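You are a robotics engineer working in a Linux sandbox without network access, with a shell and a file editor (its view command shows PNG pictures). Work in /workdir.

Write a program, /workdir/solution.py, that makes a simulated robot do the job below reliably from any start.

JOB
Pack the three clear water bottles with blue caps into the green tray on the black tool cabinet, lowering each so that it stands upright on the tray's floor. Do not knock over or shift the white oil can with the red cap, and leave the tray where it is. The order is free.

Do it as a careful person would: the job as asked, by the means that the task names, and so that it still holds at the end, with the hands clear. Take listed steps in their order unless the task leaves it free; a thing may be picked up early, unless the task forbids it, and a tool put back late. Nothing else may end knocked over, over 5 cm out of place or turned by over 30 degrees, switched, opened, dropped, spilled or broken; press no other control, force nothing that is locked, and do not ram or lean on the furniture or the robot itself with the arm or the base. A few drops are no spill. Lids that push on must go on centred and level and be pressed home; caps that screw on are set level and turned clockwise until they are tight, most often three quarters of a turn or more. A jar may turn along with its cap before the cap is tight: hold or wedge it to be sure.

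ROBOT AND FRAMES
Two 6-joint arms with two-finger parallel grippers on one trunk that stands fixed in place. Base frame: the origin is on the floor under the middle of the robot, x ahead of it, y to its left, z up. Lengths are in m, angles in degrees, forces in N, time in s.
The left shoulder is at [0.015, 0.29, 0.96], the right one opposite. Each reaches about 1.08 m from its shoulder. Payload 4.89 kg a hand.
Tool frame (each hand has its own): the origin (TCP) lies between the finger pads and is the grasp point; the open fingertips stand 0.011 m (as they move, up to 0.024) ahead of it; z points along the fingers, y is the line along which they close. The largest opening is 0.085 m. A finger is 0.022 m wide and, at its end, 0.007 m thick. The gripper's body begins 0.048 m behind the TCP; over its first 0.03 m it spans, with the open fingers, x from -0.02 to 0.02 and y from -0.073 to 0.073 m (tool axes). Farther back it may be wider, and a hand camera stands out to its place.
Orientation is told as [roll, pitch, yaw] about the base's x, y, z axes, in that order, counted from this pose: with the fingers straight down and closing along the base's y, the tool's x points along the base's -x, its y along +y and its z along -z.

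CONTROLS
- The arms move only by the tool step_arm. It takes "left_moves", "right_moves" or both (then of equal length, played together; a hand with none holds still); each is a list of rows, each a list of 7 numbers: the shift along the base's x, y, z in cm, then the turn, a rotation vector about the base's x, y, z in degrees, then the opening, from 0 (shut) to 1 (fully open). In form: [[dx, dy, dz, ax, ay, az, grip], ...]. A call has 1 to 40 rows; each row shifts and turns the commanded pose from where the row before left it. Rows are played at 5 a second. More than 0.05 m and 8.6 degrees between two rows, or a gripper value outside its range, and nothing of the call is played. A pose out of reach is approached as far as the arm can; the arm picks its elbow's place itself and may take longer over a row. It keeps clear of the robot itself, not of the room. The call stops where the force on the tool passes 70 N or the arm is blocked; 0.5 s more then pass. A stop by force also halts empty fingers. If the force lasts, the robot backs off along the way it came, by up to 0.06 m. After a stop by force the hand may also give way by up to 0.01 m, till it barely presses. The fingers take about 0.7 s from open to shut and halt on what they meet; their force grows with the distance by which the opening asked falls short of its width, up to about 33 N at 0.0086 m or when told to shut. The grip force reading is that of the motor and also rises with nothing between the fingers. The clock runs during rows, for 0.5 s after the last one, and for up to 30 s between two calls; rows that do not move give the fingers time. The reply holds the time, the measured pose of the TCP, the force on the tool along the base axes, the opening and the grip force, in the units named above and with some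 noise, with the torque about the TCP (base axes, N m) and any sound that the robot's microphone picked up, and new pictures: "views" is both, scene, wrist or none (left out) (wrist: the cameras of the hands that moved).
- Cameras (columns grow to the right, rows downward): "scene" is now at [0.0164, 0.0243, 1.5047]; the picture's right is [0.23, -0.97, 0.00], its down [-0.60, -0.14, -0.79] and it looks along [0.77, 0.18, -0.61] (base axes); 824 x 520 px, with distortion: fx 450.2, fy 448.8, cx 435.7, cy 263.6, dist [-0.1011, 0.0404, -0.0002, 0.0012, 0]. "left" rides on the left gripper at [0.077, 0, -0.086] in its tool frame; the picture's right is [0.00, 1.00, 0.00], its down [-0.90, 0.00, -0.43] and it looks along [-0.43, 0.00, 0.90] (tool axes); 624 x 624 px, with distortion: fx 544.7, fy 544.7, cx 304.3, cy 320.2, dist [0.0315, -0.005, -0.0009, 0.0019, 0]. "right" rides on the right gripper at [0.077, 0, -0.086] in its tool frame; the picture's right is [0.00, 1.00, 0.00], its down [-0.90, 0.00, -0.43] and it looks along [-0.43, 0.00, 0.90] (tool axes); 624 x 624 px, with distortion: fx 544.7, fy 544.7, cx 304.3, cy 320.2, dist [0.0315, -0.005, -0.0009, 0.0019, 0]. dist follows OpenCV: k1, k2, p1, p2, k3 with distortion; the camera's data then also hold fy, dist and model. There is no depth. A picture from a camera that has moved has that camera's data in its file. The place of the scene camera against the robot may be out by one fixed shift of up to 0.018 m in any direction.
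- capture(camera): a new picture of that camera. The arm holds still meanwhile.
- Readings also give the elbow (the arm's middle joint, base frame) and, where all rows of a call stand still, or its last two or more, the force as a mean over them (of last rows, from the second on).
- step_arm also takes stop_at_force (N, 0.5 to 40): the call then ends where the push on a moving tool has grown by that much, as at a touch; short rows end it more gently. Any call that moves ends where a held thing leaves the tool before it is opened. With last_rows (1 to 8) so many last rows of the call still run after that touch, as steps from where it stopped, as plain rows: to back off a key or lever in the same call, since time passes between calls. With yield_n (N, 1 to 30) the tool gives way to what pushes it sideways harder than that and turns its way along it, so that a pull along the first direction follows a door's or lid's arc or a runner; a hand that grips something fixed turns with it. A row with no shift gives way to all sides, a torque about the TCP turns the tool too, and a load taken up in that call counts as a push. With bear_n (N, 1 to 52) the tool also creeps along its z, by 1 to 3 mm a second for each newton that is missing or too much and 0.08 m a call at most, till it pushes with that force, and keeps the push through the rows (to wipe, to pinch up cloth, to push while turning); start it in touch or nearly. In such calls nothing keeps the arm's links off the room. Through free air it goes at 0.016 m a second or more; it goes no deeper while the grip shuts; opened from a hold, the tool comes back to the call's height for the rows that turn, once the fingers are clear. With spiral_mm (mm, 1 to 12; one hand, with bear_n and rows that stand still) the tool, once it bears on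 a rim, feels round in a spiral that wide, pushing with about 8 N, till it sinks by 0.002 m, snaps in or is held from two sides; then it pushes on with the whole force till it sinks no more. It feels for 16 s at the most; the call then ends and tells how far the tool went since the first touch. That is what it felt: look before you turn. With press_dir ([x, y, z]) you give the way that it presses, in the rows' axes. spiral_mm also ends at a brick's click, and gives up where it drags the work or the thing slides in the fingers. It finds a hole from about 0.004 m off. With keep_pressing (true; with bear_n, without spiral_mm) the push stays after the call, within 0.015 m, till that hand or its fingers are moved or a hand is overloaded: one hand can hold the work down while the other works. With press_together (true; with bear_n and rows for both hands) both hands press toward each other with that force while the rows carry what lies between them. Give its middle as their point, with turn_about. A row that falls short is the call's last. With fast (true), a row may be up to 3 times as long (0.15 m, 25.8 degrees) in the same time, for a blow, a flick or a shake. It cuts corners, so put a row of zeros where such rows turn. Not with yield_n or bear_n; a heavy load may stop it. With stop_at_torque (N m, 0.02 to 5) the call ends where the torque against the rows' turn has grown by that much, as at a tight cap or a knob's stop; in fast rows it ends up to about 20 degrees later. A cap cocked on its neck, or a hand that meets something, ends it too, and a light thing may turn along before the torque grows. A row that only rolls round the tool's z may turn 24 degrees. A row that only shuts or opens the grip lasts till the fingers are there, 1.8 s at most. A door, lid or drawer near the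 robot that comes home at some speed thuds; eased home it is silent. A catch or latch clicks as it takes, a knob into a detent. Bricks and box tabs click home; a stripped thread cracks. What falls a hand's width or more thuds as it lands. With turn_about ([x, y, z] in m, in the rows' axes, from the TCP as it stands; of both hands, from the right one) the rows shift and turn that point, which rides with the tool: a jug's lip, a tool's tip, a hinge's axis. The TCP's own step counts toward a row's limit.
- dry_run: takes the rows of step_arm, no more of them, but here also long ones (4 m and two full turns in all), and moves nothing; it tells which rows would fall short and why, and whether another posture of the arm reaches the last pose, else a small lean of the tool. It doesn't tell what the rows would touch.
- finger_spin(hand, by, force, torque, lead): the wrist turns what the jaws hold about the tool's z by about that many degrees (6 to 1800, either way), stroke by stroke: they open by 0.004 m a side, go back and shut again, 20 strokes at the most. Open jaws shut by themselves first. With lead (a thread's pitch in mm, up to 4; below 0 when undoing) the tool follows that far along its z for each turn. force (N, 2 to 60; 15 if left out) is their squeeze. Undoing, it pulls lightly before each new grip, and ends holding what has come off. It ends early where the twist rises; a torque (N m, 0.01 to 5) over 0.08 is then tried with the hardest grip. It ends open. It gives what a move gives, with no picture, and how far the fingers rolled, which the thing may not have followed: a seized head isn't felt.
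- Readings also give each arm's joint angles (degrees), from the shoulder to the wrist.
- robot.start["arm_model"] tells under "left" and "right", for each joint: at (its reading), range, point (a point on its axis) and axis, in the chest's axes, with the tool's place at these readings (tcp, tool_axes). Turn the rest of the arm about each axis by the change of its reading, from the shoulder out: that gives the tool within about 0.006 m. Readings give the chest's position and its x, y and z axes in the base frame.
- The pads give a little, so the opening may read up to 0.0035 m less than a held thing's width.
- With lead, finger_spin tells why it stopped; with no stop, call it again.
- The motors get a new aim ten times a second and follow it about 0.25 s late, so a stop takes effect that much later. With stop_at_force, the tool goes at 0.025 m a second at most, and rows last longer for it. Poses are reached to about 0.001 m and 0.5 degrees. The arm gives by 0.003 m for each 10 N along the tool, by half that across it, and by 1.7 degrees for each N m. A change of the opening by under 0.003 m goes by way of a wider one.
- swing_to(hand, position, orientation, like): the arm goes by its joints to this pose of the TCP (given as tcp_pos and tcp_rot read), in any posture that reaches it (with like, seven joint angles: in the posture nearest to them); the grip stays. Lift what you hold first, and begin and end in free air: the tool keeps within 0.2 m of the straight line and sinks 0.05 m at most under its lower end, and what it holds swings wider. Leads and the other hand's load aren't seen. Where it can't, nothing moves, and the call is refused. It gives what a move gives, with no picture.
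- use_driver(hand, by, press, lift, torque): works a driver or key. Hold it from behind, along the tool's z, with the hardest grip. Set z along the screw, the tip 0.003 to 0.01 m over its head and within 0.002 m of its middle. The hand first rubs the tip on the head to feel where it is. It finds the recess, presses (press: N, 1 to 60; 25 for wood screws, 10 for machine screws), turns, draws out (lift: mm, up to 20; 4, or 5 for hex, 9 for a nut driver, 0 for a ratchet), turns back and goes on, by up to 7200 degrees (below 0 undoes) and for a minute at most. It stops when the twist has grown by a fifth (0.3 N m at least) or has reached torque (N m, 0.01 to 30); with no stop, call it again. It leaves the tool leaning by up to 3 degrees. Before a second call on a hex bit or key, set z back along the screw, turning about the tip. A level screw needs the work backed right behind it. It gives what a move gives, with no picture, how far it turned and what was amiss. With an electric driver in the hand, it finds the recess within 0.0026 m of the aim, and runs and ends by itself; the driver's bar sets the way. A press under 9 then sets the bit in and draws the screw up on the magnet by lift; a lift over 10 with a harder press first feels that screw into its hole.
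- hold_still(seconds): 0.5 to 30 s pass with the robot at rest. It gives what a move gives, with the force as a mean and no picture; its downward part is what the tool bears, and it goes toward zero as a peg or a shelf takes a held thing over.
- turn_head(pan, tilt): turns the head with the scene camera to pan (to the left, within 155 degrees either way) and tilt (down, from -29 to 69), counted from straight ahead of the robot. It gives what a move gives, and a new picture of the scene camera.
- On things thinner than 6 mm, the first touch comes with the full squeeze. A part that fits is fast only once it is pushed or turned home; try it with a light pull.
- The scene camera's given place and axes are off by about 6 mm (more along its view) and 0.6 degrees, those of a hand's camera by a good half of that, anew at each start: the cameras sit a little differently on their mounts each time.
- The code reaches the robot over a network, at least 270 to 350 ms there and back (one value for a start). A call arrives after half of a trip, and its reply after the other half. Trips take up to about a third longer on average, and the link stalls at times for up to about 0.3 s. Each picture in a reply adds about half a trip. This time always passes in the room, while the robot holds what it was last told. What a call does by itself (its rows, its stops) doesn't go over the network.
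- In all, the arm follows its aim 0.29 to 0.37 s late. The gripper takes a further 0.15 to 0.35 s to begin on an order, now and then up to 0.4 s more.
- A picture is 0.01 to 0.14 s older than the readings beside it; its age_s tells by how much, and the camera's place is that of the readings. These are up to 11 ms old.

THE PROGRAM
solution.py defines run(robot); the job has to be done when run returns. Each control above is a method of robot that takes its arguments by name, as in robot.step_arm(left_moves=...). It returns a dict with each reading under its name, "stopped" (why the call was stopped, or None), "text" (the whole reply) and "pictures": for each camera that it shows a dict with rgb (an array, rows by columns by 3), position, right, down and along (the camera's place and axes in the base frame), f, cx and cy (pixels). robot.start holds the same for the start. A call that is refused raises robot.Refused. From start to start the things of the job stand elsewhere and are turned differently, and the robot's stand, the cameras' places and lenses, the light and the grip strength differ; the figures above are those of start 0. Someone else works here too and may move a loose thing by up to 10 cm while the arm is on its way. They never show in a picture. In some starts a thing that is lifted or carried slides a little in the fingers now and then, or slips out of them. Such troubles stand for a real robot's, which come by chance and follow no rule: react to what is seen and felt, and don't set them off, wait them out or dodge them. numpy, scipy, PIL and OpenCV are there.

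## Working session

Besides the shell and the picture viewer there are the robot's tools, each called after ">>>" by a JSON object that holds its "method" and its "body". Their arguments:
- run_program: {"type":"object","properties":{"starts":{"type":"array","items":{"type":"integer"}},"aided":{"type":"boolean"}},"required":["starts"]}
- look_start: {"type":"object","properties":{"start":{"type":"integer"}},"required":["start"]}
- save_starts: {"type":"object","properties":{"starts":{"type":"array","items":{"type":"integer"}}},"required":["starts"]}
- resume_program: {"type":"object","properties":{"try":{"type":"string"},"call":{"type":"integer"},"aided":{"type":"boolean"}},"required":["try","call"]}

Start 0 reads:
time: 0.0
left_tcp_pos: [0.3434, 0.1808, 1.3099]
left_tcp_rot: [0.0, 0.0, 0.0]
left_contact_force: [0.0, 0.2, 0.6]
left_wrist_torque: [-0.01, -0.01, 0.02]
left_width: 0.0852
left_grip_force: 0.1
left_joint angles: [19.0, -14.0, 0.0, 76.8, 62.8, 90.0, 19.0]
left_elbow: [-0.0379, 0.448, 1.3705]
right_tcp_pos: [0.3966, -0.5687, 1.2382]
right_tcp_rot: [0.0, 0.0, 0.0]
right_contact_force: [0.0, 0.9, -0.2]
right_wrist_torque: [0.01, -0.01, 0.02]
right_width: 0.0853
right_grip_force: 0.1
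right_joint angles: [-45.2, -18.1, 0.0, 90.8, 72.8, 90.0, -45.2]
right_elbow: [-0.0275, -0.3234, 1.3669]
chest position: [-0.0001, -0.0001, 0.9598]
chest axes: [[1.0, 0.0, 0.0], [0.0, 1.0, 0.0], [0.0, 0.0, 1.0]]
head pan, tilt: [13.3, 37.9]
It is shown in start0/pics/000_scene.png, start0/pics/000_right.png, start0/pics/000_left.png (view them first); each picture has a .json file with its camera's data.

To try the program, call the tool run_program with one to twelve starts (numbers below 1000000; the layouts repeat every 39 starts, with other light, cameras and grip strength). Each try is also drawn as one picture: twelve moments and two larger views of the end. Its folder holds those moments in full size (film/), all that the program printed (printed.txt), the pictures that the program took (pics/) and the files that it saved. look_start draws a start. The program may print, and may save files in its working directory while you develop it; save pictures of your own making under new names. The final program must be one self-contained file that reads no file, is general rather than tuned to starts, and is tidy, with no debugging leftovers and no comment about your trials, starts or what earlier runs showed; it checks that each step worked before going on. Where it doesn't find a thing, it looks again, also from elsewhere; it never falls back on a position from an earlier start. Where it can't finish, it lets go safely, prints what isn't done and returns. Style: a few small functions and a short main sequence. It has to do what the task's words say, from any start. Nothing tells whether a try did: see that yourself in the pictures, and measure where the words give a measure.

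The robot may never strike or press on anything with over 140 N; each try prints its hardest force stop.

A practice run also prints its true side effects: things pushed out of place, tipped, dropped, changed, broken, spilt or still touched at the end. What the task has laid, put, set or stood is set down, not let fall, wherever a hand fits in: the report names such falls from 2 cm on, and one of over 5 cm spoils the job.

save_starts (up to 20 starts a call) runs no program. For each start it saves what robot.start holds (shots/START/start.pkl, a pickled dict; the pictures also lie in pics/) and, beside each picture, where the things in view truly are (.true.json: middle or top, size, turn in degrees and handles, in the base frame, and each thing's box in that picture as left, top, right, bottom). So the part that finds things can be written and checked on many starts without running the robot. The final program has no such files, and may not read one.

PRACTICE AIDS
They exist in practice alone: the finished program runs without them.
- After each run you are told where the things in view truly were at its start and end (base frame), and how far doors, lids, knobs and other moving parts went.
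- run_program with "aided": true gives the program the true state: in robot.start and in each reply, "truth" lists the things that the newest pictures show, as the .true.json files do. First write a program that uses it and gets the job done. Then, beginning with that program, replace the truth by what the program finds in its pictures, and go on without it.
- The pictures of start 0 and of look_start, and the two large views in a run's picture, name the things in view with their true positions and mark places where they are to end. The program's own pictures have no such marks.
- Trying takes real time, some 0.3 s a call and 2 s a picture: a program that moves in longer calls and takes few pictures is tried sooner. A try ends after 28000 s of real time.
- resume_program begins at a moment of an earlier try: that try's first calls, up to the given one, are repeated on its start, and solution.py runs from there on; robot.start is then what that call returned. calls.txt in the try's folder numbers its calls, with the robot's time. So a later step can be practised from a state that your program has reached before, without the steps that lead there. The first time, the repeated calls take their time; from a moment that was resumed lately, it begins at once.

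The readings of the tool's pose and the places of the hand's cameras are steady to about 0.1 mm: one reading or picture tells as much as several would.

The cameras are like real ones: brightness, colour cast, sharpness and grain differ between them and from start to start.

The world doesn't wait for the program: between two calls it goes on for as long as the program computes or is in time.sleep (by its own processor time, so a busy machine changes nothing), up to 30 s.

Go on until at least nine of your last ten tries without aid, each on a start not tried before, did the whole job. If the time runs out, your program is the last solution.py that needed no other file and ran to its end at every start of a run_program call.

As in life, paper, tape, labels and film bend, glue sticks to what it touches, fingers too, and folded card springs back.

```bash
cd /workdir; ls -laR . | head -50; cat start0/pics/*.json; nproc; python3 -c "import cv2, scipy, numpy; print(cv2.__version__, scipy.__version__, numpy.__version__)"; pip list 2>/dev/null
```

```text
.:
total 16
drwxr-xr-x  4 agent agent 4096 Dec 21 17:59 .
drwxr-xr-x 22 root  root  4096 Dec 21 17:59 ..
drwxr-xr-x  2 agent agent 4096 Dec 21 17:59 pics
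drwxr-xr-x  3 agent agent 4096 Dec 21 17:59 start0

./pics:
total 8
drwxr-xr-x 2 agent agent 4096 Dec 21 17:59 .
drwxr-xr-x 4 agent agent 4096 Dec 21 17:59 ..

./start0:
total 12
drwxr-xr-x 3 agent agent 4096 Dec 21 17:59 .
drwxr-xr-x 4 agent agent 4096 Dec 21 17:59 ..
drwxr-xr-x 2 agent agent 4096 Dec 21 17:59 pics

./start0/pics:
total 1400
drwxr-xr-x 2 agent agent   4096 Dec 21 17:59 .
drwxr-xr-x 3 agent agent   4096 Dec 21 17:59 ..
-rw-r--r-- 1 agent agent    275 Jan  1  1970 000_left.json
-rw-r--r-- 1 agent agent 448758 Jan  1  1970 000_left.png
-rw-r--r-- 1 agent agent    276 Jan  1  1970 000_right.json
-rw-r--r-- 1 agent agent 460221 Jan  1  1970 000_right.png
-rw-r--r-- 1 agent agent    276 Jan  1  1970 000_scene.json
-rw-r--r-- 1 agent agent 498064 Jan  1  1970 000_scene.png
{"position": [0.2678, 0.1822, 1.3959], "right": [0.0012, 1.0, -0.0008], "down": [0.9032, -0.0007, 0.4292], "along": [0.4292, -0.0012, -0.9032], "f": 544.7, "cx": 304.3, "cy": 320.2, "fy": 544.7, "dist": [0.0315, -0.005, -0.0009, 0.0019, 0], "model": "radial", "age_s": 0.042}{"position": [0.3194, -0.5684, 1.3242], "right": [0.0014, 1.0, -0.0009], "down": [0.9031, -0.0008, 0.4293], "along": [0.4293, -0.0015, -0.9031], "f": 544.7, "cx": 304.3, "cy": 320.2, "fy": 544.7, "dist": [0.0315, -0.005, -0.0009, 0.0019, 0], "model": "radial", "age_s": 0.044}{"position": [0.0164, 0.0243, 1.5047], "right": [0.2303, -0.9731, 0.0], "down": [-0.5981, -0.1415, -0.7889], "along": [0.7677, 0.1816, -0.6146], "f": 450.2, "cx": 435.7, "cy": 263.6, "fy": 448.8, "dist": [-0.1011, 0.0404, -0.0002, 0.0012, 0], "model": "radial", "age_s": 0.04}2
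4.12.0 1.16.1 2.3.5
```

View /workdir/start0/pics/000_scene.png

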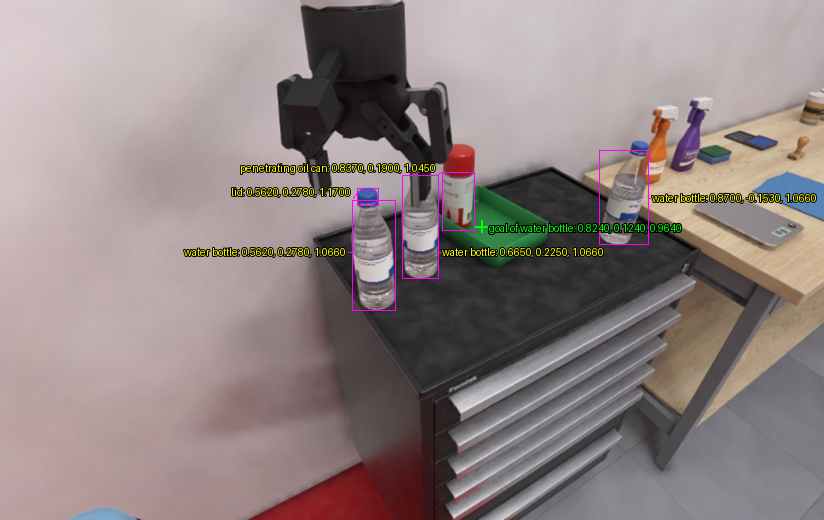

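View /workdir/start0/pics/000_right.png

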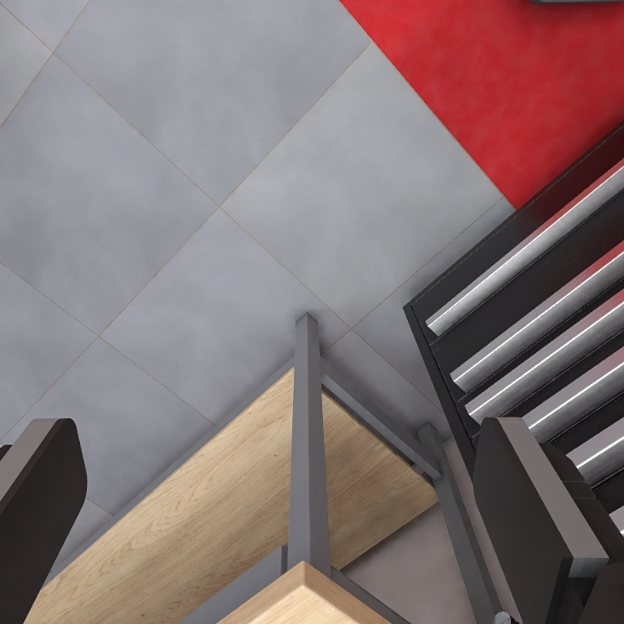

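View /workdir/start0/pics/000_left.png

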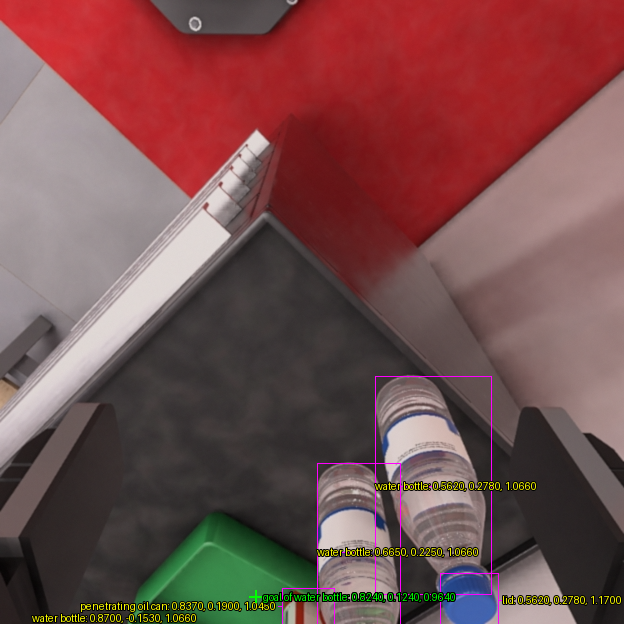

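>>> {"method": "save_starts", "body": {"starts": [0,1,2,3,4,5,6,7,8,9,10,11,12,13,14,15,16,17,18,19]}}

```text
shots/0: start.pkl, pics/000_scene.true.json, pics/000_right.true.json, pics/000_left.true.json
shots/1: start.pkl, pics/000_scene.true.json, pics/000_right.true.json, pics/000_left.true.json
shots/2: start.pkl, pics/000_scene.true.json, pics/000_right.true.json, pics/000_left.true.json
shots/3: start.pkl, pics/000_scene.true.json, pics/000_right.true.json, pics/000_left.true.json
shots/4: start.pkl, pics/000_scene.true.json, pics/000_right.true.json, pics/000_left.true.json
shots/5: start.pkl, pics/000_scene.true.json, pics/000_right.true.json, pics/000_left.true.json
shots/6: start.pkl, pics/000_scene.true.json, pics/000_right.true.json, pics/000_left.true.json
shots/7: start.pkl, pics/000_scene.true.json, pics/000_right.true.json, pics/000_left.true.json
shots/8: start.pkl, pics/000_scene.true.json, pics/000_right.true.json, pics/000_left.true.json
shots/9: start.pkl, pics/000_scene.true.json, pics/000_right.true.json, pics/000_left.true.json
shots/10: start.pkl, pics/000_scene.true.json, pics/000_right.true.json, pics/000_left.true.json
shots/11: start.pkl, pics/000_scene.true.json, pics/000_right.true.json, pics/000_left.true.json
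shots/12: start.pkl, pics/000_scene.true.json, pics/000_right.true.json, pics/000_left.true.json
shots/13: start.pkl, pics/000_scene.true.json, pics/000_right.true.json, pics/000_left.true.json
shots/14: start.pkl, pics/000_scene.true.json, pics/000_right.true.json, pics/000_left.true.json
shots/15: start.pkl, pics/000_scene.true.json, pics/000_right.true.json, pics/000_left.true.json
shots/16: start.pkl, pics/000_scene.true.json, pics/000_right.true.json, pics/000_left.true.json
shots/17: start.pkl, pics/000_scene.true.json, pics/000_right.true.json, pics/000_left.true.json
shots/18: start.pkl, pics/000_scene.true.json, pics/000_right.true.json, pics/000_left.true.json
shots/19: start.pkl, pics/000_scene.true.json, pics/000_right.true.json, pics/000_left.true.json
```

```bash
cd /workdir; ls -R shots/0; cat shots/0/pics/*scene*.true.json
```

```text
shots/0:
pics
start.pkl

shots/0/pics:
000_left.json
000_left.png
000_left.true.json
000_right.json
000_right.png
000_right.true.json
000_scene.json
000_scene.png
000_scene.true.json
{"time_s": 0.0, "things": [{"name": "water bottle", "centre": [0.87, -0.153, 1.066], "size": [0.064, 0.064, 0.213], "yaw": -34.0, "tilt": 0, "foot_top_z": [0.96, 1.173], "box": [599, 150, 648, 244]}, {"name": "pass tray", "top": [0.824, 0.124, 0.964], "size": [0.2, 0.14], "yaw": -128.0}, {"name": "water bottle", "centre": [0.562, 0.278, 1.066], "size": [0.064, 0.064, 0.213], "yaw": 47.0, "tilt": 0, "foot_top_z": [0.96, 1.173], "box": [352, 200, 395, 310]}, {"name": "water bottle", "centre": [0.665, 0.225, 1.066], "size": [0.064, 0.064, 0.213], "yaw": 45.0, "tilt": 0, "foot_top_z": [0.96, 1.173], "box": [402, 175, 438, 278]}, {"name": "penetrating oil can", "centre": [0.837, 0.19, 1.045], "size": [0.066, 0.066, 0.162], "yaw": -128.0, "tilt": 0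, "foot_top_z": [0.964, 1.125], "box": [442, 172, 474, 230]}, {"name": "lid", "centre": [0.562, 0.278, 1.17], "size": [0.032, 0.032, 0.013], "yaw": 47.0, "tilt": 0, "foot_top_z": [1.163, 1.176], "box": [357, 188, 378, 205]}]}
```

```bash
cd /workdir; cat > mont.py <<'E'
import sys, cv2, numpy as np
def mont(ims, cols, w=None):
    out=[]
    for im in ims:
        if isinstance(im,str):
            n=im; im=cv2.imread(im)
        if w: im=cv2.resize(im,(w,int(im.shape[0]*w/im.shape[1])),interpolation=cv2.INTER_AREA)
        out.append(im)
    h=max(i.shape[0] for i in out); ww=max(i.shape[1] for i in out)
    rows=(len(out)+cols-1)//cols
    M=np.zeros((rows*h,cols*ww,3),np.uint8)
    for k,i in enumerate(out):
        M[k//cols*h:k//cols*h+i.shape[0],k%cols*ww:k%cols*ww+i.shape[1]]=i
    return M
if __name__=='__main__':
    cv2.imwrite(sys.argv[1],mont(sys.argv[4:],int(sys.argv[2]),int(sys.argv[3])))
E
mkdir -p v; python3 mont.py v/a.png 3 660 shots/{1..9}/pics/000_scene.png;  python3 mont.py v/b.png 3 660 shots/{10..18}/pics/000_scene.png
python3 - <<'E'
import json,pickle,glob
for s in range(20):
    d=pickle.load(open(f'shots/{s}/start.pkl','rb'))
    print(s,d['left_tcp_pos'],d['right_tcp_pos'],d.get('head pan, tilt'), d['pictures']['scene']['position'])
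    seen=set()
    for c in ('scene','left','right'):
        for t in json.load(open(f'shots/{s}/pics/000_{c}.true.json'))['things']:
            k=(t['name'],tuple(t.get('centre',t.get('top'))))
            if k in seen: continue
            seen.add(k)
            print('    ',c,t['name'],t.get('centre',t.get('top')),t['size'],t['yaw'],t.get('foot_top_z'))
d=pickle.load(open(f'shots/0/start.pkl','rb'))
for k,v in d.items():
    if k!='pictures': print(k,repr(v))
print({k:(v if k!='rgb' else v.shape) for k,v in d['pictures']['scene'].items()})
E
```

```text
0 [0.3434, 0.1808, 1.3099] [0.3966, -0.5687, 1.2382] [13.3, 37.9] [0.0164 0.0243 1.5047]
     scene water bottle [0.87, -0.153, 1.066] [0.064, 0.064, 0.213] -34.0 [0.96, 1.173]
     scene pass tray [0.824, 0.124, 0.964] [0.2, 0.14] -128.0 None
     scene water bottle [0.562, 0.278, 1.066] [0.064, 0.064, 0.213] 47.0 [0.96, 1.173]
     scene water bottle [0.665, 0.225, 1.066] [0.064, 0.064, 0.213] 45.0 [0.96, 1.173]
     scene penetrating oil can [0.837, 0.19, 1.045] [0.066, 0.066, 0.162] -128.0 [0.964, 1.125]
     scene lid [0.562, 0.278, 1.17] [0.032, 0.032, 0.013] 47.0 [1.163, 1.176]
1 [0.3867, -0.0321, 1.211] [0.3875, -0.5636, 1.2044] [-33.4, 33.7] [ 0.0046 -0.0598  1.5127]
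     scene water bottle [0.788, -0.643, 1.066] [0.064, 0.064, 0.213] 101.0 [0.96, 1.173]
     scene water bottle [0.532, -0.248, 1.066] [0.064, 0.064, 0.213] 104.0 [0.96, 1.173]
     scene water bottle [0.636, -0.215, 1.066] [0.064, 0.064, 0.213] 0.0 [0.96, 1.173]
     scene penetrating oil can [0.544, -0.358, 1.045] [0.066, 0.066, 0.162] -86.0 [0.964, 1.125]
     scene lid [0.532, -0.248, 1.17] [0.032, 0.032, 0.013] 104.0 [1.163, 1.176]
     scene lid [0.544, -0.358, 1.117] [0.066, 0.066, 0.046] -86.0 [1.094, 1.14]
     scene lid [0.636, -0.215, 1.17] [0.032, 0.032, 0.013] 0.0 [1.163, 1.176]
     scene parts tray [0.578, -0.416, 0.982] [0.22, 0.16, 0.045] -86.0 [0.96, 1.005]Traceback (most recent call last):
  File "<stdin>", line 11, in <module>
KeyError: 'size'
```

View /workdir/v/a.png

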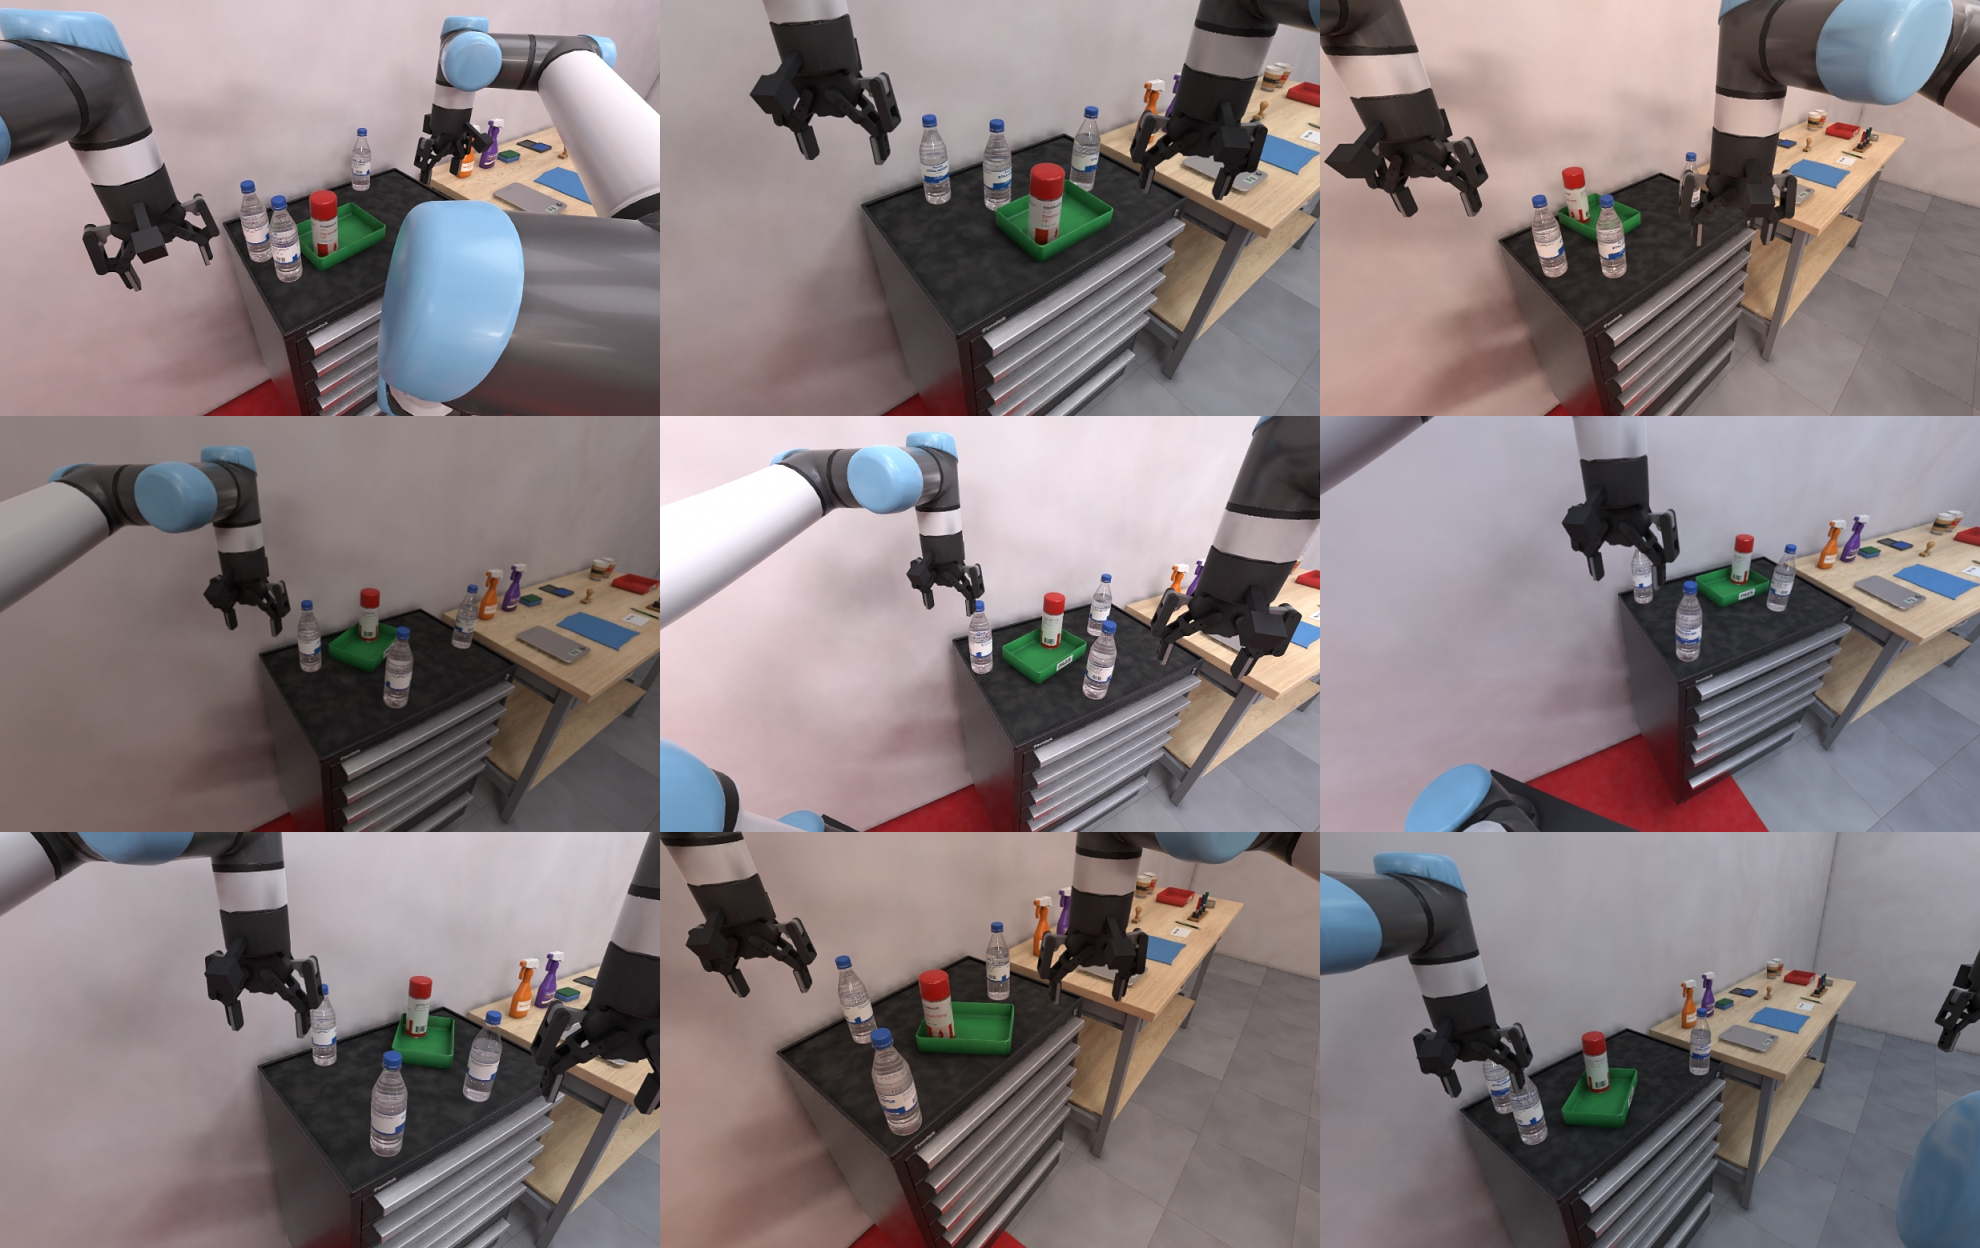

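View /workdir/v/b.png

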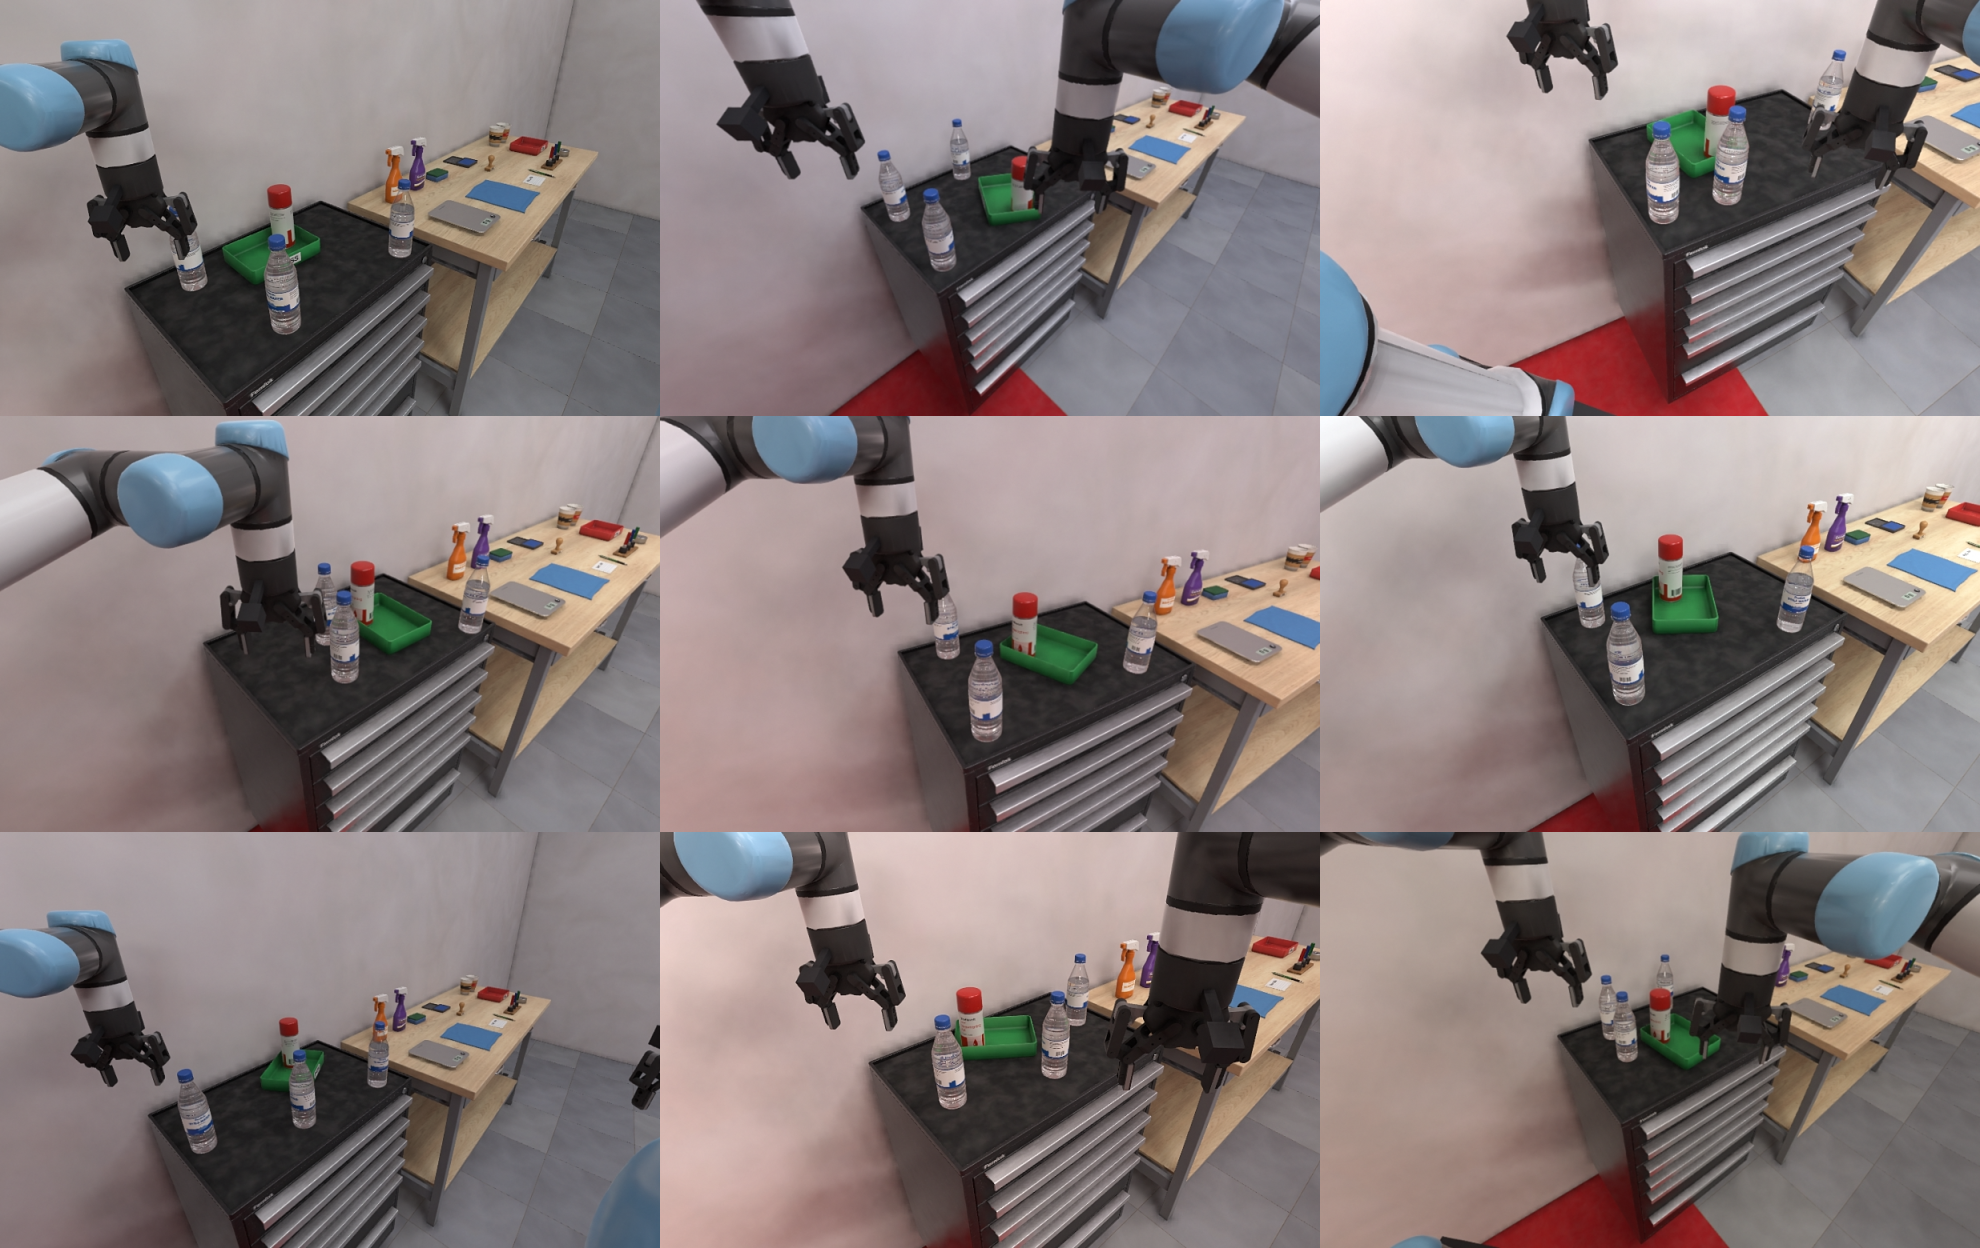

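```bash
cd /workdir; python3 - <<'E'
import json,pickle,glob,numpy as np
for s in range(20):
    d=pickle.load(open(f'shots/{s}/start.pkl','rb'))
    print(s,np.round(d['left_tcp_pos'],2),np.round(d['right_tcp_pos'],2),d.get('head pan, tilt'), np.round(d['chest position'],3))
    seen=set(); L=[]
    tray=None;can=None
    for c in ('scene','left','right'):
        for t in json.load(open(f'shots/{s}/pics/000_{c}.true.json'))['things']:
            k=(t['name'],str(t.get('centre',t.get('top'))))
            if k in seen: continue
            seen.add(k)
            if t['name']=='water bottle': L.append(t['centre'])
            elif t['name']=='lid': pass
            elif 'tray' in t['name']: tray=t
            elif 'oil' in t['name']: can=t
            else: print('    ?',t)
    print('    ',L)
    if tray and can:
        c=np.array(tray.get('centre',tray.get('top'))); y=np.radians(tray['yaw']); R=np.array([[np.cos(y),np.sin(y)],[-np.sin(y),np.cos(y)]])
        print('    tray',tray['name'],c,tray.get('size'),tray['yaw'],'can',np.round(R@(np.array(can['centre'])-c)[:2],3),can['size'])
d=pickle.load(open(f'shots/0/start.pkl','rb'))
for k,v in d.items():
    if k not in('pictures','text'): print(k,repr(v))
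print({k:(v if k!='rgb' else v.shape) for k,v in d['pictures']['scene'].items()})
E
```

```text
0 [0.34 0.18 1.31] [ 0.4  -0.57  1.24] [13.3, 37.9] [-0.   -0.    0.96]
     [[0.87, -0.153, 1.066], [0.562, 0.278, 1.066], [0.665, 0.225, 1.066]]
    tray pass tray [0.824 0.124 0.964] [0.2, 0.14] -128.0 can [-0.06 -0.03] [0.066, 0.066, 0.162]
1 [ 0.39 -0.03  1.21] [ 0.39 -0.56  1.2 ] [-33.4, 33.7] [ 0.   -0.    0.96]
    ? {'name': 'top tool cabinet drawer', 'centre': [0.501, -0.5, 0.872], 'handles': [[0.338, -0.5, 0.912]], 'moves': 'slides', 'axis': [-1.0, 0.0, 0.0], 'now': 0.0, 'shut_open': [0.0, 0.375], 'box': [367, 368, 479, 456]}
    ? {'name': 'second tool cabinet drawer', 'centre': [0.501, -0.5, 0.779], 'handles': [[0.338, -0.5, 0.819]], 'moves': 'slides', 'axis': [-1.0, 0.0, 0.0], 'now': 0.0, 'shut_open': [0.0, 0.375], 'box': [372, 398, 474, 480]}
     [[0.788, -0.643, 1.066], [0.532, -0.248, 1.066], [0.636, -0.215, 1.066]]
    tray parts tray [ 0.578 -0.416  0.982] [0.22, 0.16, 0.045] -86.0 can [-0.06 -0.03] [0.066, 0.066, 0.162]
2 [0.39 0.27 1.29] [ 0.45 -0.15  1.24] [8.5, 36.9] [-0.   -0.    0.96]
     [[0.878, -0.059, 1.066], [0.766, 0.145, 1.066], [0.77, 0.296, 1.066]]
    tray parts tray [0.704 0.006 0.982] [0.22, 0.16, 0.045] -45.0 can [-0.059 -0.03 ] [0.066, 0.066, 0.162]
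3 [0.38 0.28 1.31] [ 0.37 -0.11  1.26] [-1.0, 30.6] [0.   0.   0.96]
     [[0.919, -0.103, 1.066], [0.648, 0.109, 1.066], [0.651, 0.264, 1.066]]
    tray pass tray [0.874 0.184 0.964] [0.2, 0.14] -128.0 can [-0.061 -0.03 ] [0.066, 0.066, 0.162]
4 [0.46 0.32 1.25] [ 0.39 -0.58  1.29] [14.5, 29.5] [-0.    0.    0.96]
     [[0.981, -0.126, 1.066], [0.646, 0.057, 1.066], [0.73, 0.325, 1.066]]
    tray pass tray [0.87  0.182 0.964] [0.2, 0.14] 161.0 can [-0.06 -0.03] [0.066, 0.066, 0.162]
5 [0.46 0.32 1.24] [ 0.37 -0.11  1.28] [18.7, 31.9] [-0.    0.    0.96]
     [[0.919, 0.016, 1.066], [0.614, -0.001, 1.066], [0.612, 0.325, 1.066]]
    tray parts tray [0.723 0.161 0.982] [0.22, 0.16, 0.045] 149.0 can [-0.06 -0.03] [0.066, 0.066, 0.162]
6 [0.34 0.19 1.3 ] [ 0.41 -0.56  1.2 ] [18.7, 38.3] [-0.   -0.    0.96]
     [[0.863, -0.068, 1.066], [0.556, 0.156, 1.066], [0.776, 0.374, 1.066]]
    tray pass tray [0.93  0.093 0.964] [0.2, 0.14] 137.0 can [-0.06 -0.03] [0.066, 0.066, 0.162]
7 [0.42 0.23 1.28] [ 0.36 -0.15  1.28] [13.0, 31.5] [-0.   -0.    0.96]
     [[0.747, -0.119, 1.066], [0.542, 0.071, 1.066], [0.814, 0.274, 1.066]]
    tray pass tray [0.948 0.014 0.964] [0.2, 0.14] 178.0 can [-0.06 -0.03] [0.066, 0.066, 0.162]
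8 [0.49 0.28 1.25] [ 0.44 -0.18  1.23] [-6.4, 37.8] [-0.   -0.    0.96]
     [[0.907, -0.089, 1.066], [0.458, 0.131, 1.066], [0.749, 0.264, 1.066]]
    tray parts tray [0.728 0.004 0.982] [0.22, 0.16, 0.045] -101.0 can [-0.059 -0.031] [0.066, 0.066, 0.162]
9 [0.43 0.2  1.26] [ 0.4  -0.58  1.29] [-7.2, 27.1] [0.   0.   0.96]
     [[0.894, -0.235, 1.066], [0.648, 0.236, 1.066], [0.778, 0.342, 1.066]]
    tray pass tray [0.772 0.069 0.964] [0.2, 0.14] 167.0 can [-0.06 -0.03] [0.066, 0.066, 0.162]
10 [0.49 0.27 1.22] [ 0.4  -0.58  1.2 ] [-3.6, 26.5] [-0.   -0.    0.96]
     [[0.87, -0.195, 1.066], [0.605, 0.096, 1.066], [0.758, 0.339, 1.066]]
    tray pass tray [0.87  0.156 0.964] [0.2, 0.14] 132.0 can [-0.061 -0.03 ] [0.066, 0.066, 0.162]
11 [0.37 0.3  1.31] [ 0.38 -0.07  1.24] [1.2, 37.3] [-0.    0.    0.96]
     [[0.952, 0.206, 1.066], [0.515, 0.189, 1.066], [0.706, 0.366, 1.066]]
    tray pass tray [0.783 0.033 0.964] [0.2, 0.14] 14.0 can [-0.059 -0.031] [0.066, 0.066, 0.162]
12 [0.45 0.34 1.26] [ 0.47 -0.08  1.18] [17.5, 43.0] [-0.   -0.    0.96]
    ? {'name': 'top tool cabinet drawer', 'centre': [0.743, 0.036, 0.872], 'handles': [[0.628, -0.079, 0.912]], 'moves': 'slides', 'axis': [-0.71, -0.71, 0.0], 'now': 0.0, 'shut_open': [0.0, 0.375], 'box': [441, 221, 713, 360]}
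     [[1.018, -0.094, 1.066], [0.622, 0.105, 1.066], [0.525, 0.221, 1.066]]
    tray pass tray [0.787 0.227 0.964] [0.2, 0.14] 51.0 can [-0.06  -0.029] [0.066, 0.066, 0.162]
13 [0.45 0.16 1.21] [ 0.38 -0.62  1.26] [4.3, 32.7] [ 0.   -0.    0.96]
     [[0.907, -0.252, 1.066], [0.679, 0.082, 1.066], [0.824, 0.143, 1.066]]
    tray pass tray [ 0.893 -0.008  0.964] [0.2, 0.14] -138.0 can [-0.061 -0.03 ] [0.066, 0.066, 0.162]
14 [0.47 0.31 1.27] [ 0.42 -0.54  1.2 ] [15.2, 29.2] [-0.    0.    0.96]
     [[0.879, -0.097, 1.066], [0.557, 0.211, 1.066], [0.812, 0.407, 1.066]]
    tray pass tray [0.865 0.135 0.964] [0.2, 0.14] -110.0 can [-0.06 -0.03] [0.066, 0.066, 0.162]
15 [0.49 0.26 1.22] [ 0.39 -0.57  1.27] [9.7, 37.1] [-0.    0.    0.96]
     [[0.781, -0.168, 1.066], [0.49, 0.175, 1.066], [0.719, 0.333, 1.066]]
    tray parts tray [0.812 0.112 0.982] [0.22, 0.16, 0.045] -168.0 can [-0.06  -0.029] [0.066, 0.066, 0.162]
16 [0.53 0.36 1.21] [ 0.39 -0.59  1.22] [-4.0, 26.2] [ 0.   -0.    0.96]
     [[0.878, -0.174, 1.066], [0.698, 0.054, 1.066], [0.617, 0.303, 1.066]]
17 [0.48 0.28 1.26] [ 0.36 -0.13  1.26] [6.0, 32.4] [0.   0.   0.96]
     [[1.045, -0.085, 1.066], [0.778, -0.018, 1.066], [0.649, 0.211, 1.066]]
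    tray pass tray [0.901 0.148 0.964] [0.2, 0.14] -80.0 can [-0.06 -0.03] [0.066, 0.066, 0.162]
18 [0.39 0.27 1.3 ] [ 0.39 -0.04  1.23] [7.9, 36.3] [-0.    0.    0.96]
     [[1.001, 0.172, 1.066], [0.675, 0.239, 1.066], [0.779, 0.32, 1.066]]
    tray pass tray [0.759 0.086 0.964] [0.2, 0.14] -129.0 can [-0.061 -0.03 ] [0.066, 0.066, 0.162]
19 [0.4  0.25 1.29] [ 0.39 -0.6   1.22] [-8.3, 37.6] [-0.    0.    0.96]
     [[0.839, -0.189, 1.066], [0.492, 0.127, 1.066], [0.705, 0.231, 1.066]]
    tray pass tray [0.777 0.004 0.964] [0.2, 0.14] 16.0 can [-0.06  -0.031] [0.066, 0.066, 0.162]
stopped None
time 0.0
left_tcp_pos [0.3434, 0.1808, 1.3099]
left_tcp_rot [0.0, 0.0, 0.0]
left_contact_force [0.0, 0.2, 0.6]
left_wrist_torque [-0.01, -0.01, 0.02]
left_width 0.0852
left_grip_force 0.1
left_joint angles [19.0, -14.0, 0.0, 76.8, 62.8, 90.0, 19.0]
left_elbow [-0.0379, 0.448, 1.3705]
right_tcp_pos [0.3966, -0.5687, 1.2382]
right_tcp_rot [0.0, 0.0, 0.0]
right_contact_force [0.0, 0.9, -0.2]
right_wrist_torque [0.01, -0.01, 0.02]
right_width 0.0853
right_grip_force 0.1
right_joint angles [-45.2, -18.1, 0.0, 90.8, 72.8, 90.0, -45.2]
right_elbow [-0.0275, -0.3234, 1.3669]
chest position [-0.0001, -0.0001, 0.9598]
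chest axes [[1.0, 0.0, 0.0], [0.0, 1.0, 0.0], [0.0, 0.0, 1.0]]
head pan, tilt [13.3, 37.9]
arm_model {'left': {'at': [18.98, -14.0, 0.0, 76.75, 62.76, 90.0, 18.98], 'range': [[-170.0, 170.0], [-95.0, 112.0], [0.0, 0.0], [2.0, 164.0], [-66.0, 273.0], [-170.0, 170.0], [-175.0, 175.0]], 'point': [[0.06, 0.42, 0.0], [0.0151, 0.2895, 0.0], [0.0151, 0.2895, 0.0], [-0.0395, 0.4468, 0.4124], [0.2901, 0.3335, 0.5918], [0.2488, 0.2134, 0.5918], [0.3434, 0.1808, 0.4918]], 'axis': [[0.0, 0.0, -1.0], [0.3252, 0.9456, 0.0], [0.0, 0.0, 0.0], [0.3252, 0.9456, 0.0], [-0.3252, -0.9456, 0.0], [0.9456, -0.3252, 0.0], [0.0, 0.0, 1.0]], 'slides': [False, False, False, False, False, False, False], 'tcp': [0.3434, 0.1808, 0.3498], 'tool_axes': [[-1.0, 0.0, 0.0], [0.0, 1.0, 0.0], [0.0, 0.0, -1.0]]}, 'right': {'at': [-45.22, -18.07, 0.0, 90.83, 72.79, 90.0, -45.21], 'range': [[-170.0, 170.0], [-95.0, 112.0], [0.0, 0.0], [2.0, 164.0], [-66.0, 273.0], [-170.0, 170.0], [-175.0, 175.0]], 'point': [[0.06, -0.42, 0.0], [0.158, -0.3228, 0.0], [0.158, -0.3228, 0.0], [-0.0279, -0.3215, 0.404], [0.2358, -0.5872, 0.5202], [0.326, -0.4978, 0.5202], [0.3964, -0.5688, 0.4203]], 'axis': [[0.0, 0.0, 1.0], [0.7098, 0.7044, 0.0], [0.0, 0.0, 0.0], [0.7098, 0.7044, 0.0], [-0.7098, -0.7044, 0.0], [-0.7044, 0.7098, -0.0005], [0.0004, -0.0003, -1.0]], 'slides': [False, False, False, False, False, False, False], 'tcp': [0.3965, -0.5688, 0.2782], 'tool_axes': [[-1.0, 0.0001, -0.0004], [0.0001, 1.0, -0.0003], [0.0004, -0.0003, -1.0]]}}
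{'position': array([0.0164, 0.0243, 1.5047]), 'right': array([ 0.2303, -0.9731,  0.    ]), 'down': array([-0.5981, -0.1415, -0.7889]), 'along': array([ 0.7677,  0.1816, -0.6146]), 'f': 450.2, 'cx': 435.7, 'cy': 263.6, 'fy': 448.8, 'dist': array([-0.1011,  0.0404, -0.0002,  0.0012,  0.    ]), 'model': 'radial', 'age_s': 0.04, 'rgb': (520, 824, 3)}
```

```bash
cd /workdir; cat > dev.py <<'E'
import numpy as np, cv2, json, pickle, glob, os
from mont import mont
def axes(p): return np.array([p['right'],p['down'],p['along']],float)
def K(p): return np.array([[p['f'],0,p['cx']],[0,p.get('fy',p['f']),p['cy']],[0,0,1.]])
def project(p,X):
    X=np.asarray(X,float); c=(X.reshape(-1,3)-p['position'])@axes(p).T
    x,y=c[:,0]/c[:,2],c[:,1]/c[:,2]; r2=x*x+y*y
    k1,k2,p1,p2,k3=p['dist']; s=1+k1*r2+k2*r2**2+k3*r2**3
    u=x*s+2*p1*x*y+p2*(r2+2*x*x); v=y*s+p1*(r2+2*y*y)+2*p2*x*y
    o=np.stack([u*p['f']+p['cx'],v*p.get('fy',p['f'])+p['cy']],-1)
    o[(c[:,2]<=0)|(r2>2.0)]=-1e4
    return o.reshape(X.shape[:-1]+(2,))
def rays(p,uv):
    n=cv2.undistortPoints(np.asarray(uv,float).reshape(-1,1,2),K(p),np.array(p['dist'],float)).reshape(-1,2)
    return np.c_[n,np.ones(len(n))]@axes(p)
def onplane(p,uv,z):
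    d=rays(p,uv); return p['position']+d*((z-p['position'][2])/d[:,2])[:,None]
def start(s): return pickle.load(open(f'shots/{s}/start.pkl','rb'))
def truth(s):
    T={}
    for c in ('scene','left','right'):
        for t in json.load(open(f'shots/{s}/pics/000_{c}.true.json'))['things']:
            T[(t['name'],str(t.get('centre',t.get('top'))))]=t
    return list(T.values())
def topview(p,z,x0=0,x1=1.4,y0=-1,y1=.8,res=.004):
    xs=np.arange(x1,x0,-res); ys=np.arange(y1,y0,-res)
    X=np.stack(np.broadcast_arrays(xs[:,None],ys[None,:],z),-1)
    uv=project(p,X).astype(np.float32)
    return cv2.remap(np.ascontiguousarray(p['rgb'][...,::-1]),uv[...,0],uv[...,1],cv2.INTER_LINEAR)
def loadpic(f):
    p=json.load(open(f[:-4]+'.json')); p={k:(np.array(v) if isinstance(v,list) else v) for k,v in p.items()}
    p['rgb']=cv2.imread(f)[...,::-1].copy(); return p
E
python3 - <<'E'
from dev import *
ims=[]
for s in range(12):
    im=topview(start(s)['pictures']['scene'],.96)
    for x in np.arange(0,1.41,.2): cv2.line(im,(0,int((1.4-x)/.004)),(449,int((1.4-x)/.004)),(0,255,255),1) if abs(x-1)<.01 or abs(x-.4)<.01 else None
    for y in (-.42,0,.42): cv2.line(im,(int((.8-y)/.004),0),(int((.8-y)/.004),349),(0,255,255),1)
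    cv2.putText(im,str(s),(5,20),0,.7,(0,0,255),2); ims.append(im)
cv2.imwrite('v/a.png',mont(ims,4))
E
```

```text
(no output)
```

View /workdir/v/a.png

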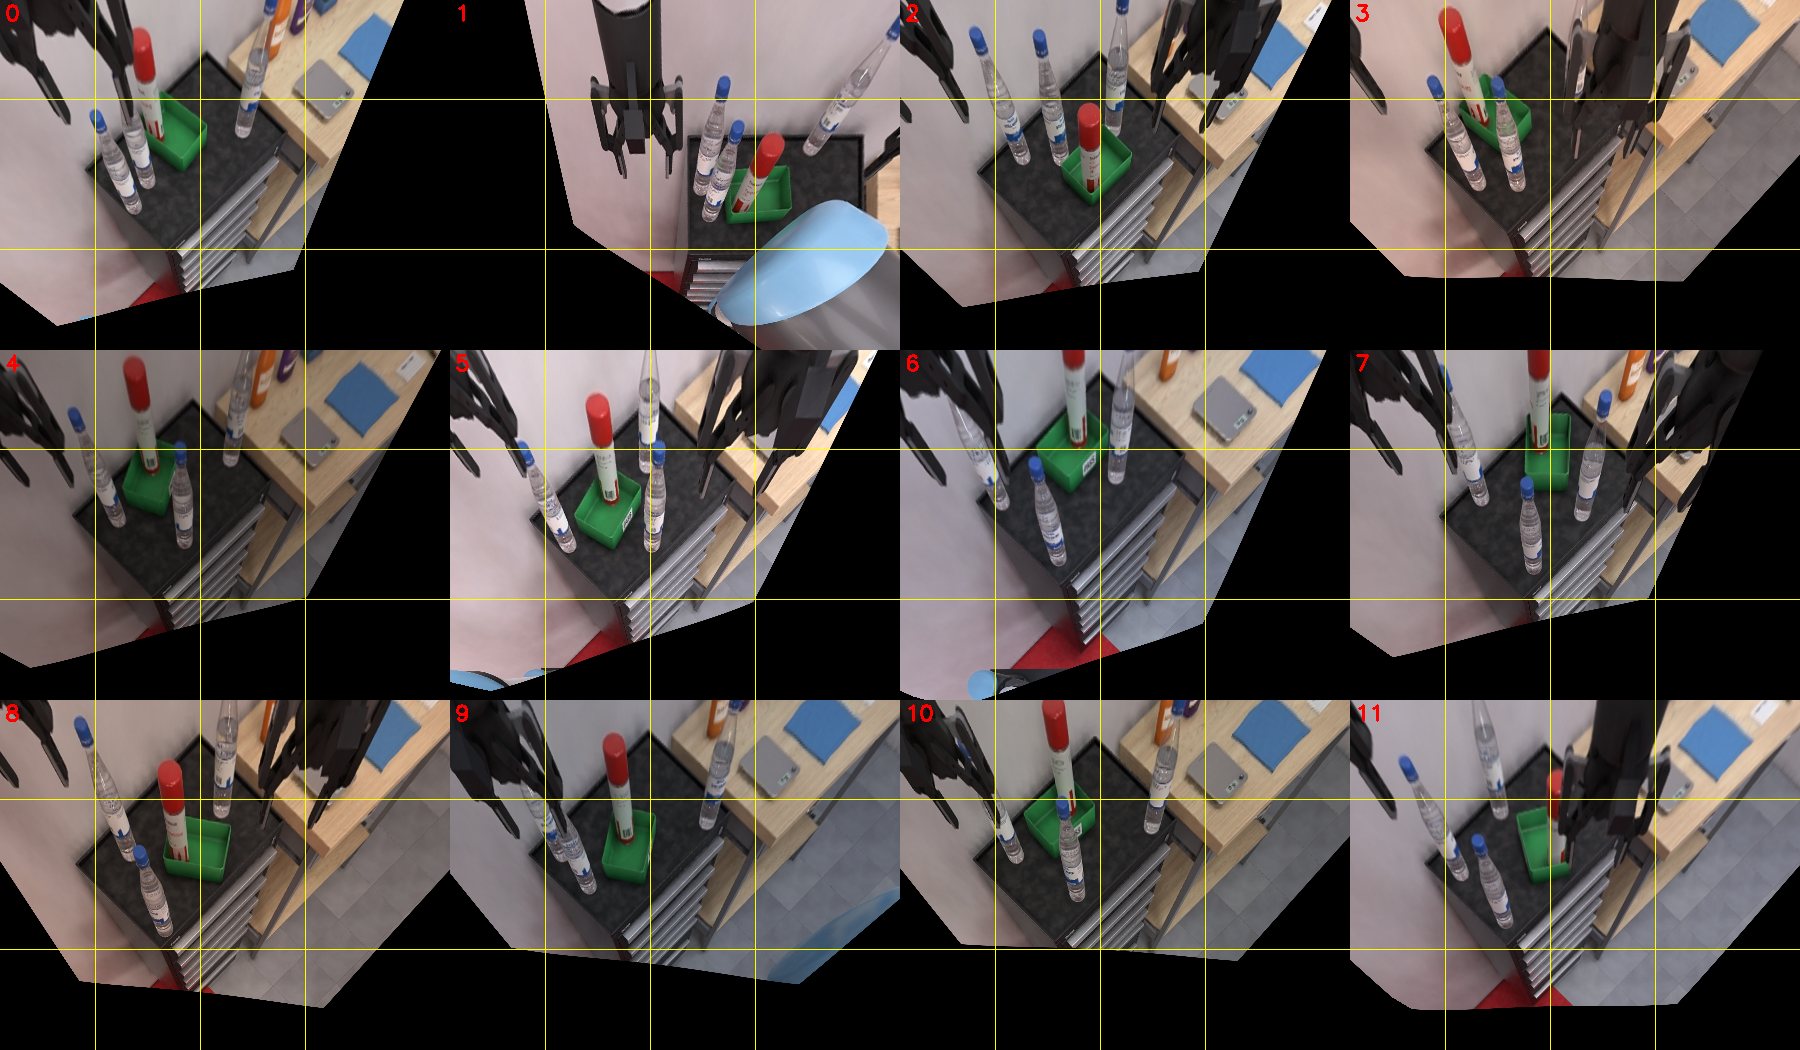

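>>> {"method": "save_starts", "body": {"starts": [20,21,22,23,24,25,26,27,28,29,30,31,32,33,34,35,36,37,38]}}

```text
shots/20: start.pkl, pics/000_scene.true.json, pics/000_right.true.json, pics/000_left.true.json
shots/21: start.pkl, pics/000_scene.true.json, pics/000_right.true.json, pics/000_left.true.json
shots/22: start.pkl, pics/000_scene.true.json, pics/000_right.true.json, pics/000_left.true.json
shots/23: start.pkl, pics/000_scene.true.json, pics/000_right.true.json, pics/000_left.true.json
shots/24: start.pkl, pics/000_scene.true.json, pics/000_right.true.json, pics/000_left.true.json
shots/25: start.pkl, pics/000_scene.true.json, pics/000_right.true.json, pics/000_left.true.json
shots/26: start.pkl, pics/000_scene.true.json, pics/000_right.true.json, pics/000_left.true.json
shots/27: start.pkl, pics/000_scene.true.json, pics/000_right.true.json, pics/000_left.true.json
shots/28: start.pkl, pics/000_scene.true.json, pics/000_right.true.json, pics/000_left.true.json
shots/29: start.pkl, pics/000_scene.true.json, pics/000_right.true.json, pics/000_left.true.json
shots/30: start.pkl, pics/000_scene.true.json, pics/000_right.true.json, pics/000_left.true.json
shots/31: start.pkl, pics/000_scene.true.json, pics/000_right.true.json, pics/000_left.true.json
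shots/32: start.pkl, pics/000_scene.true.json, pics/000_right.true.json, pics/000_left.true.json
shots/33: start.pkl, pics/000_scene.true.json, pics/000_right.true.json, pics/000_left.true.json
shots/34: start.pkl, pics/000_scene.true.json, pics/000_right.true.json, pics/000_left.true.json
shots/35: start.pkl, pics/000_scene.true.json, pics/000_right.true.json, pics/000_left.true.json
shots/36: start.pkl, pics/000_scene.true.json, pics/000_right.true.json, pics/000_left.true.json
shots/37: start.pkl, pics/000_scene.true.json, pics/000_right.true.json, pics/000_left.true.json
shots/38: start.pkl, pics/000_scene.true.json, pics/000_right.true.json, pics/000_left.true.json
```

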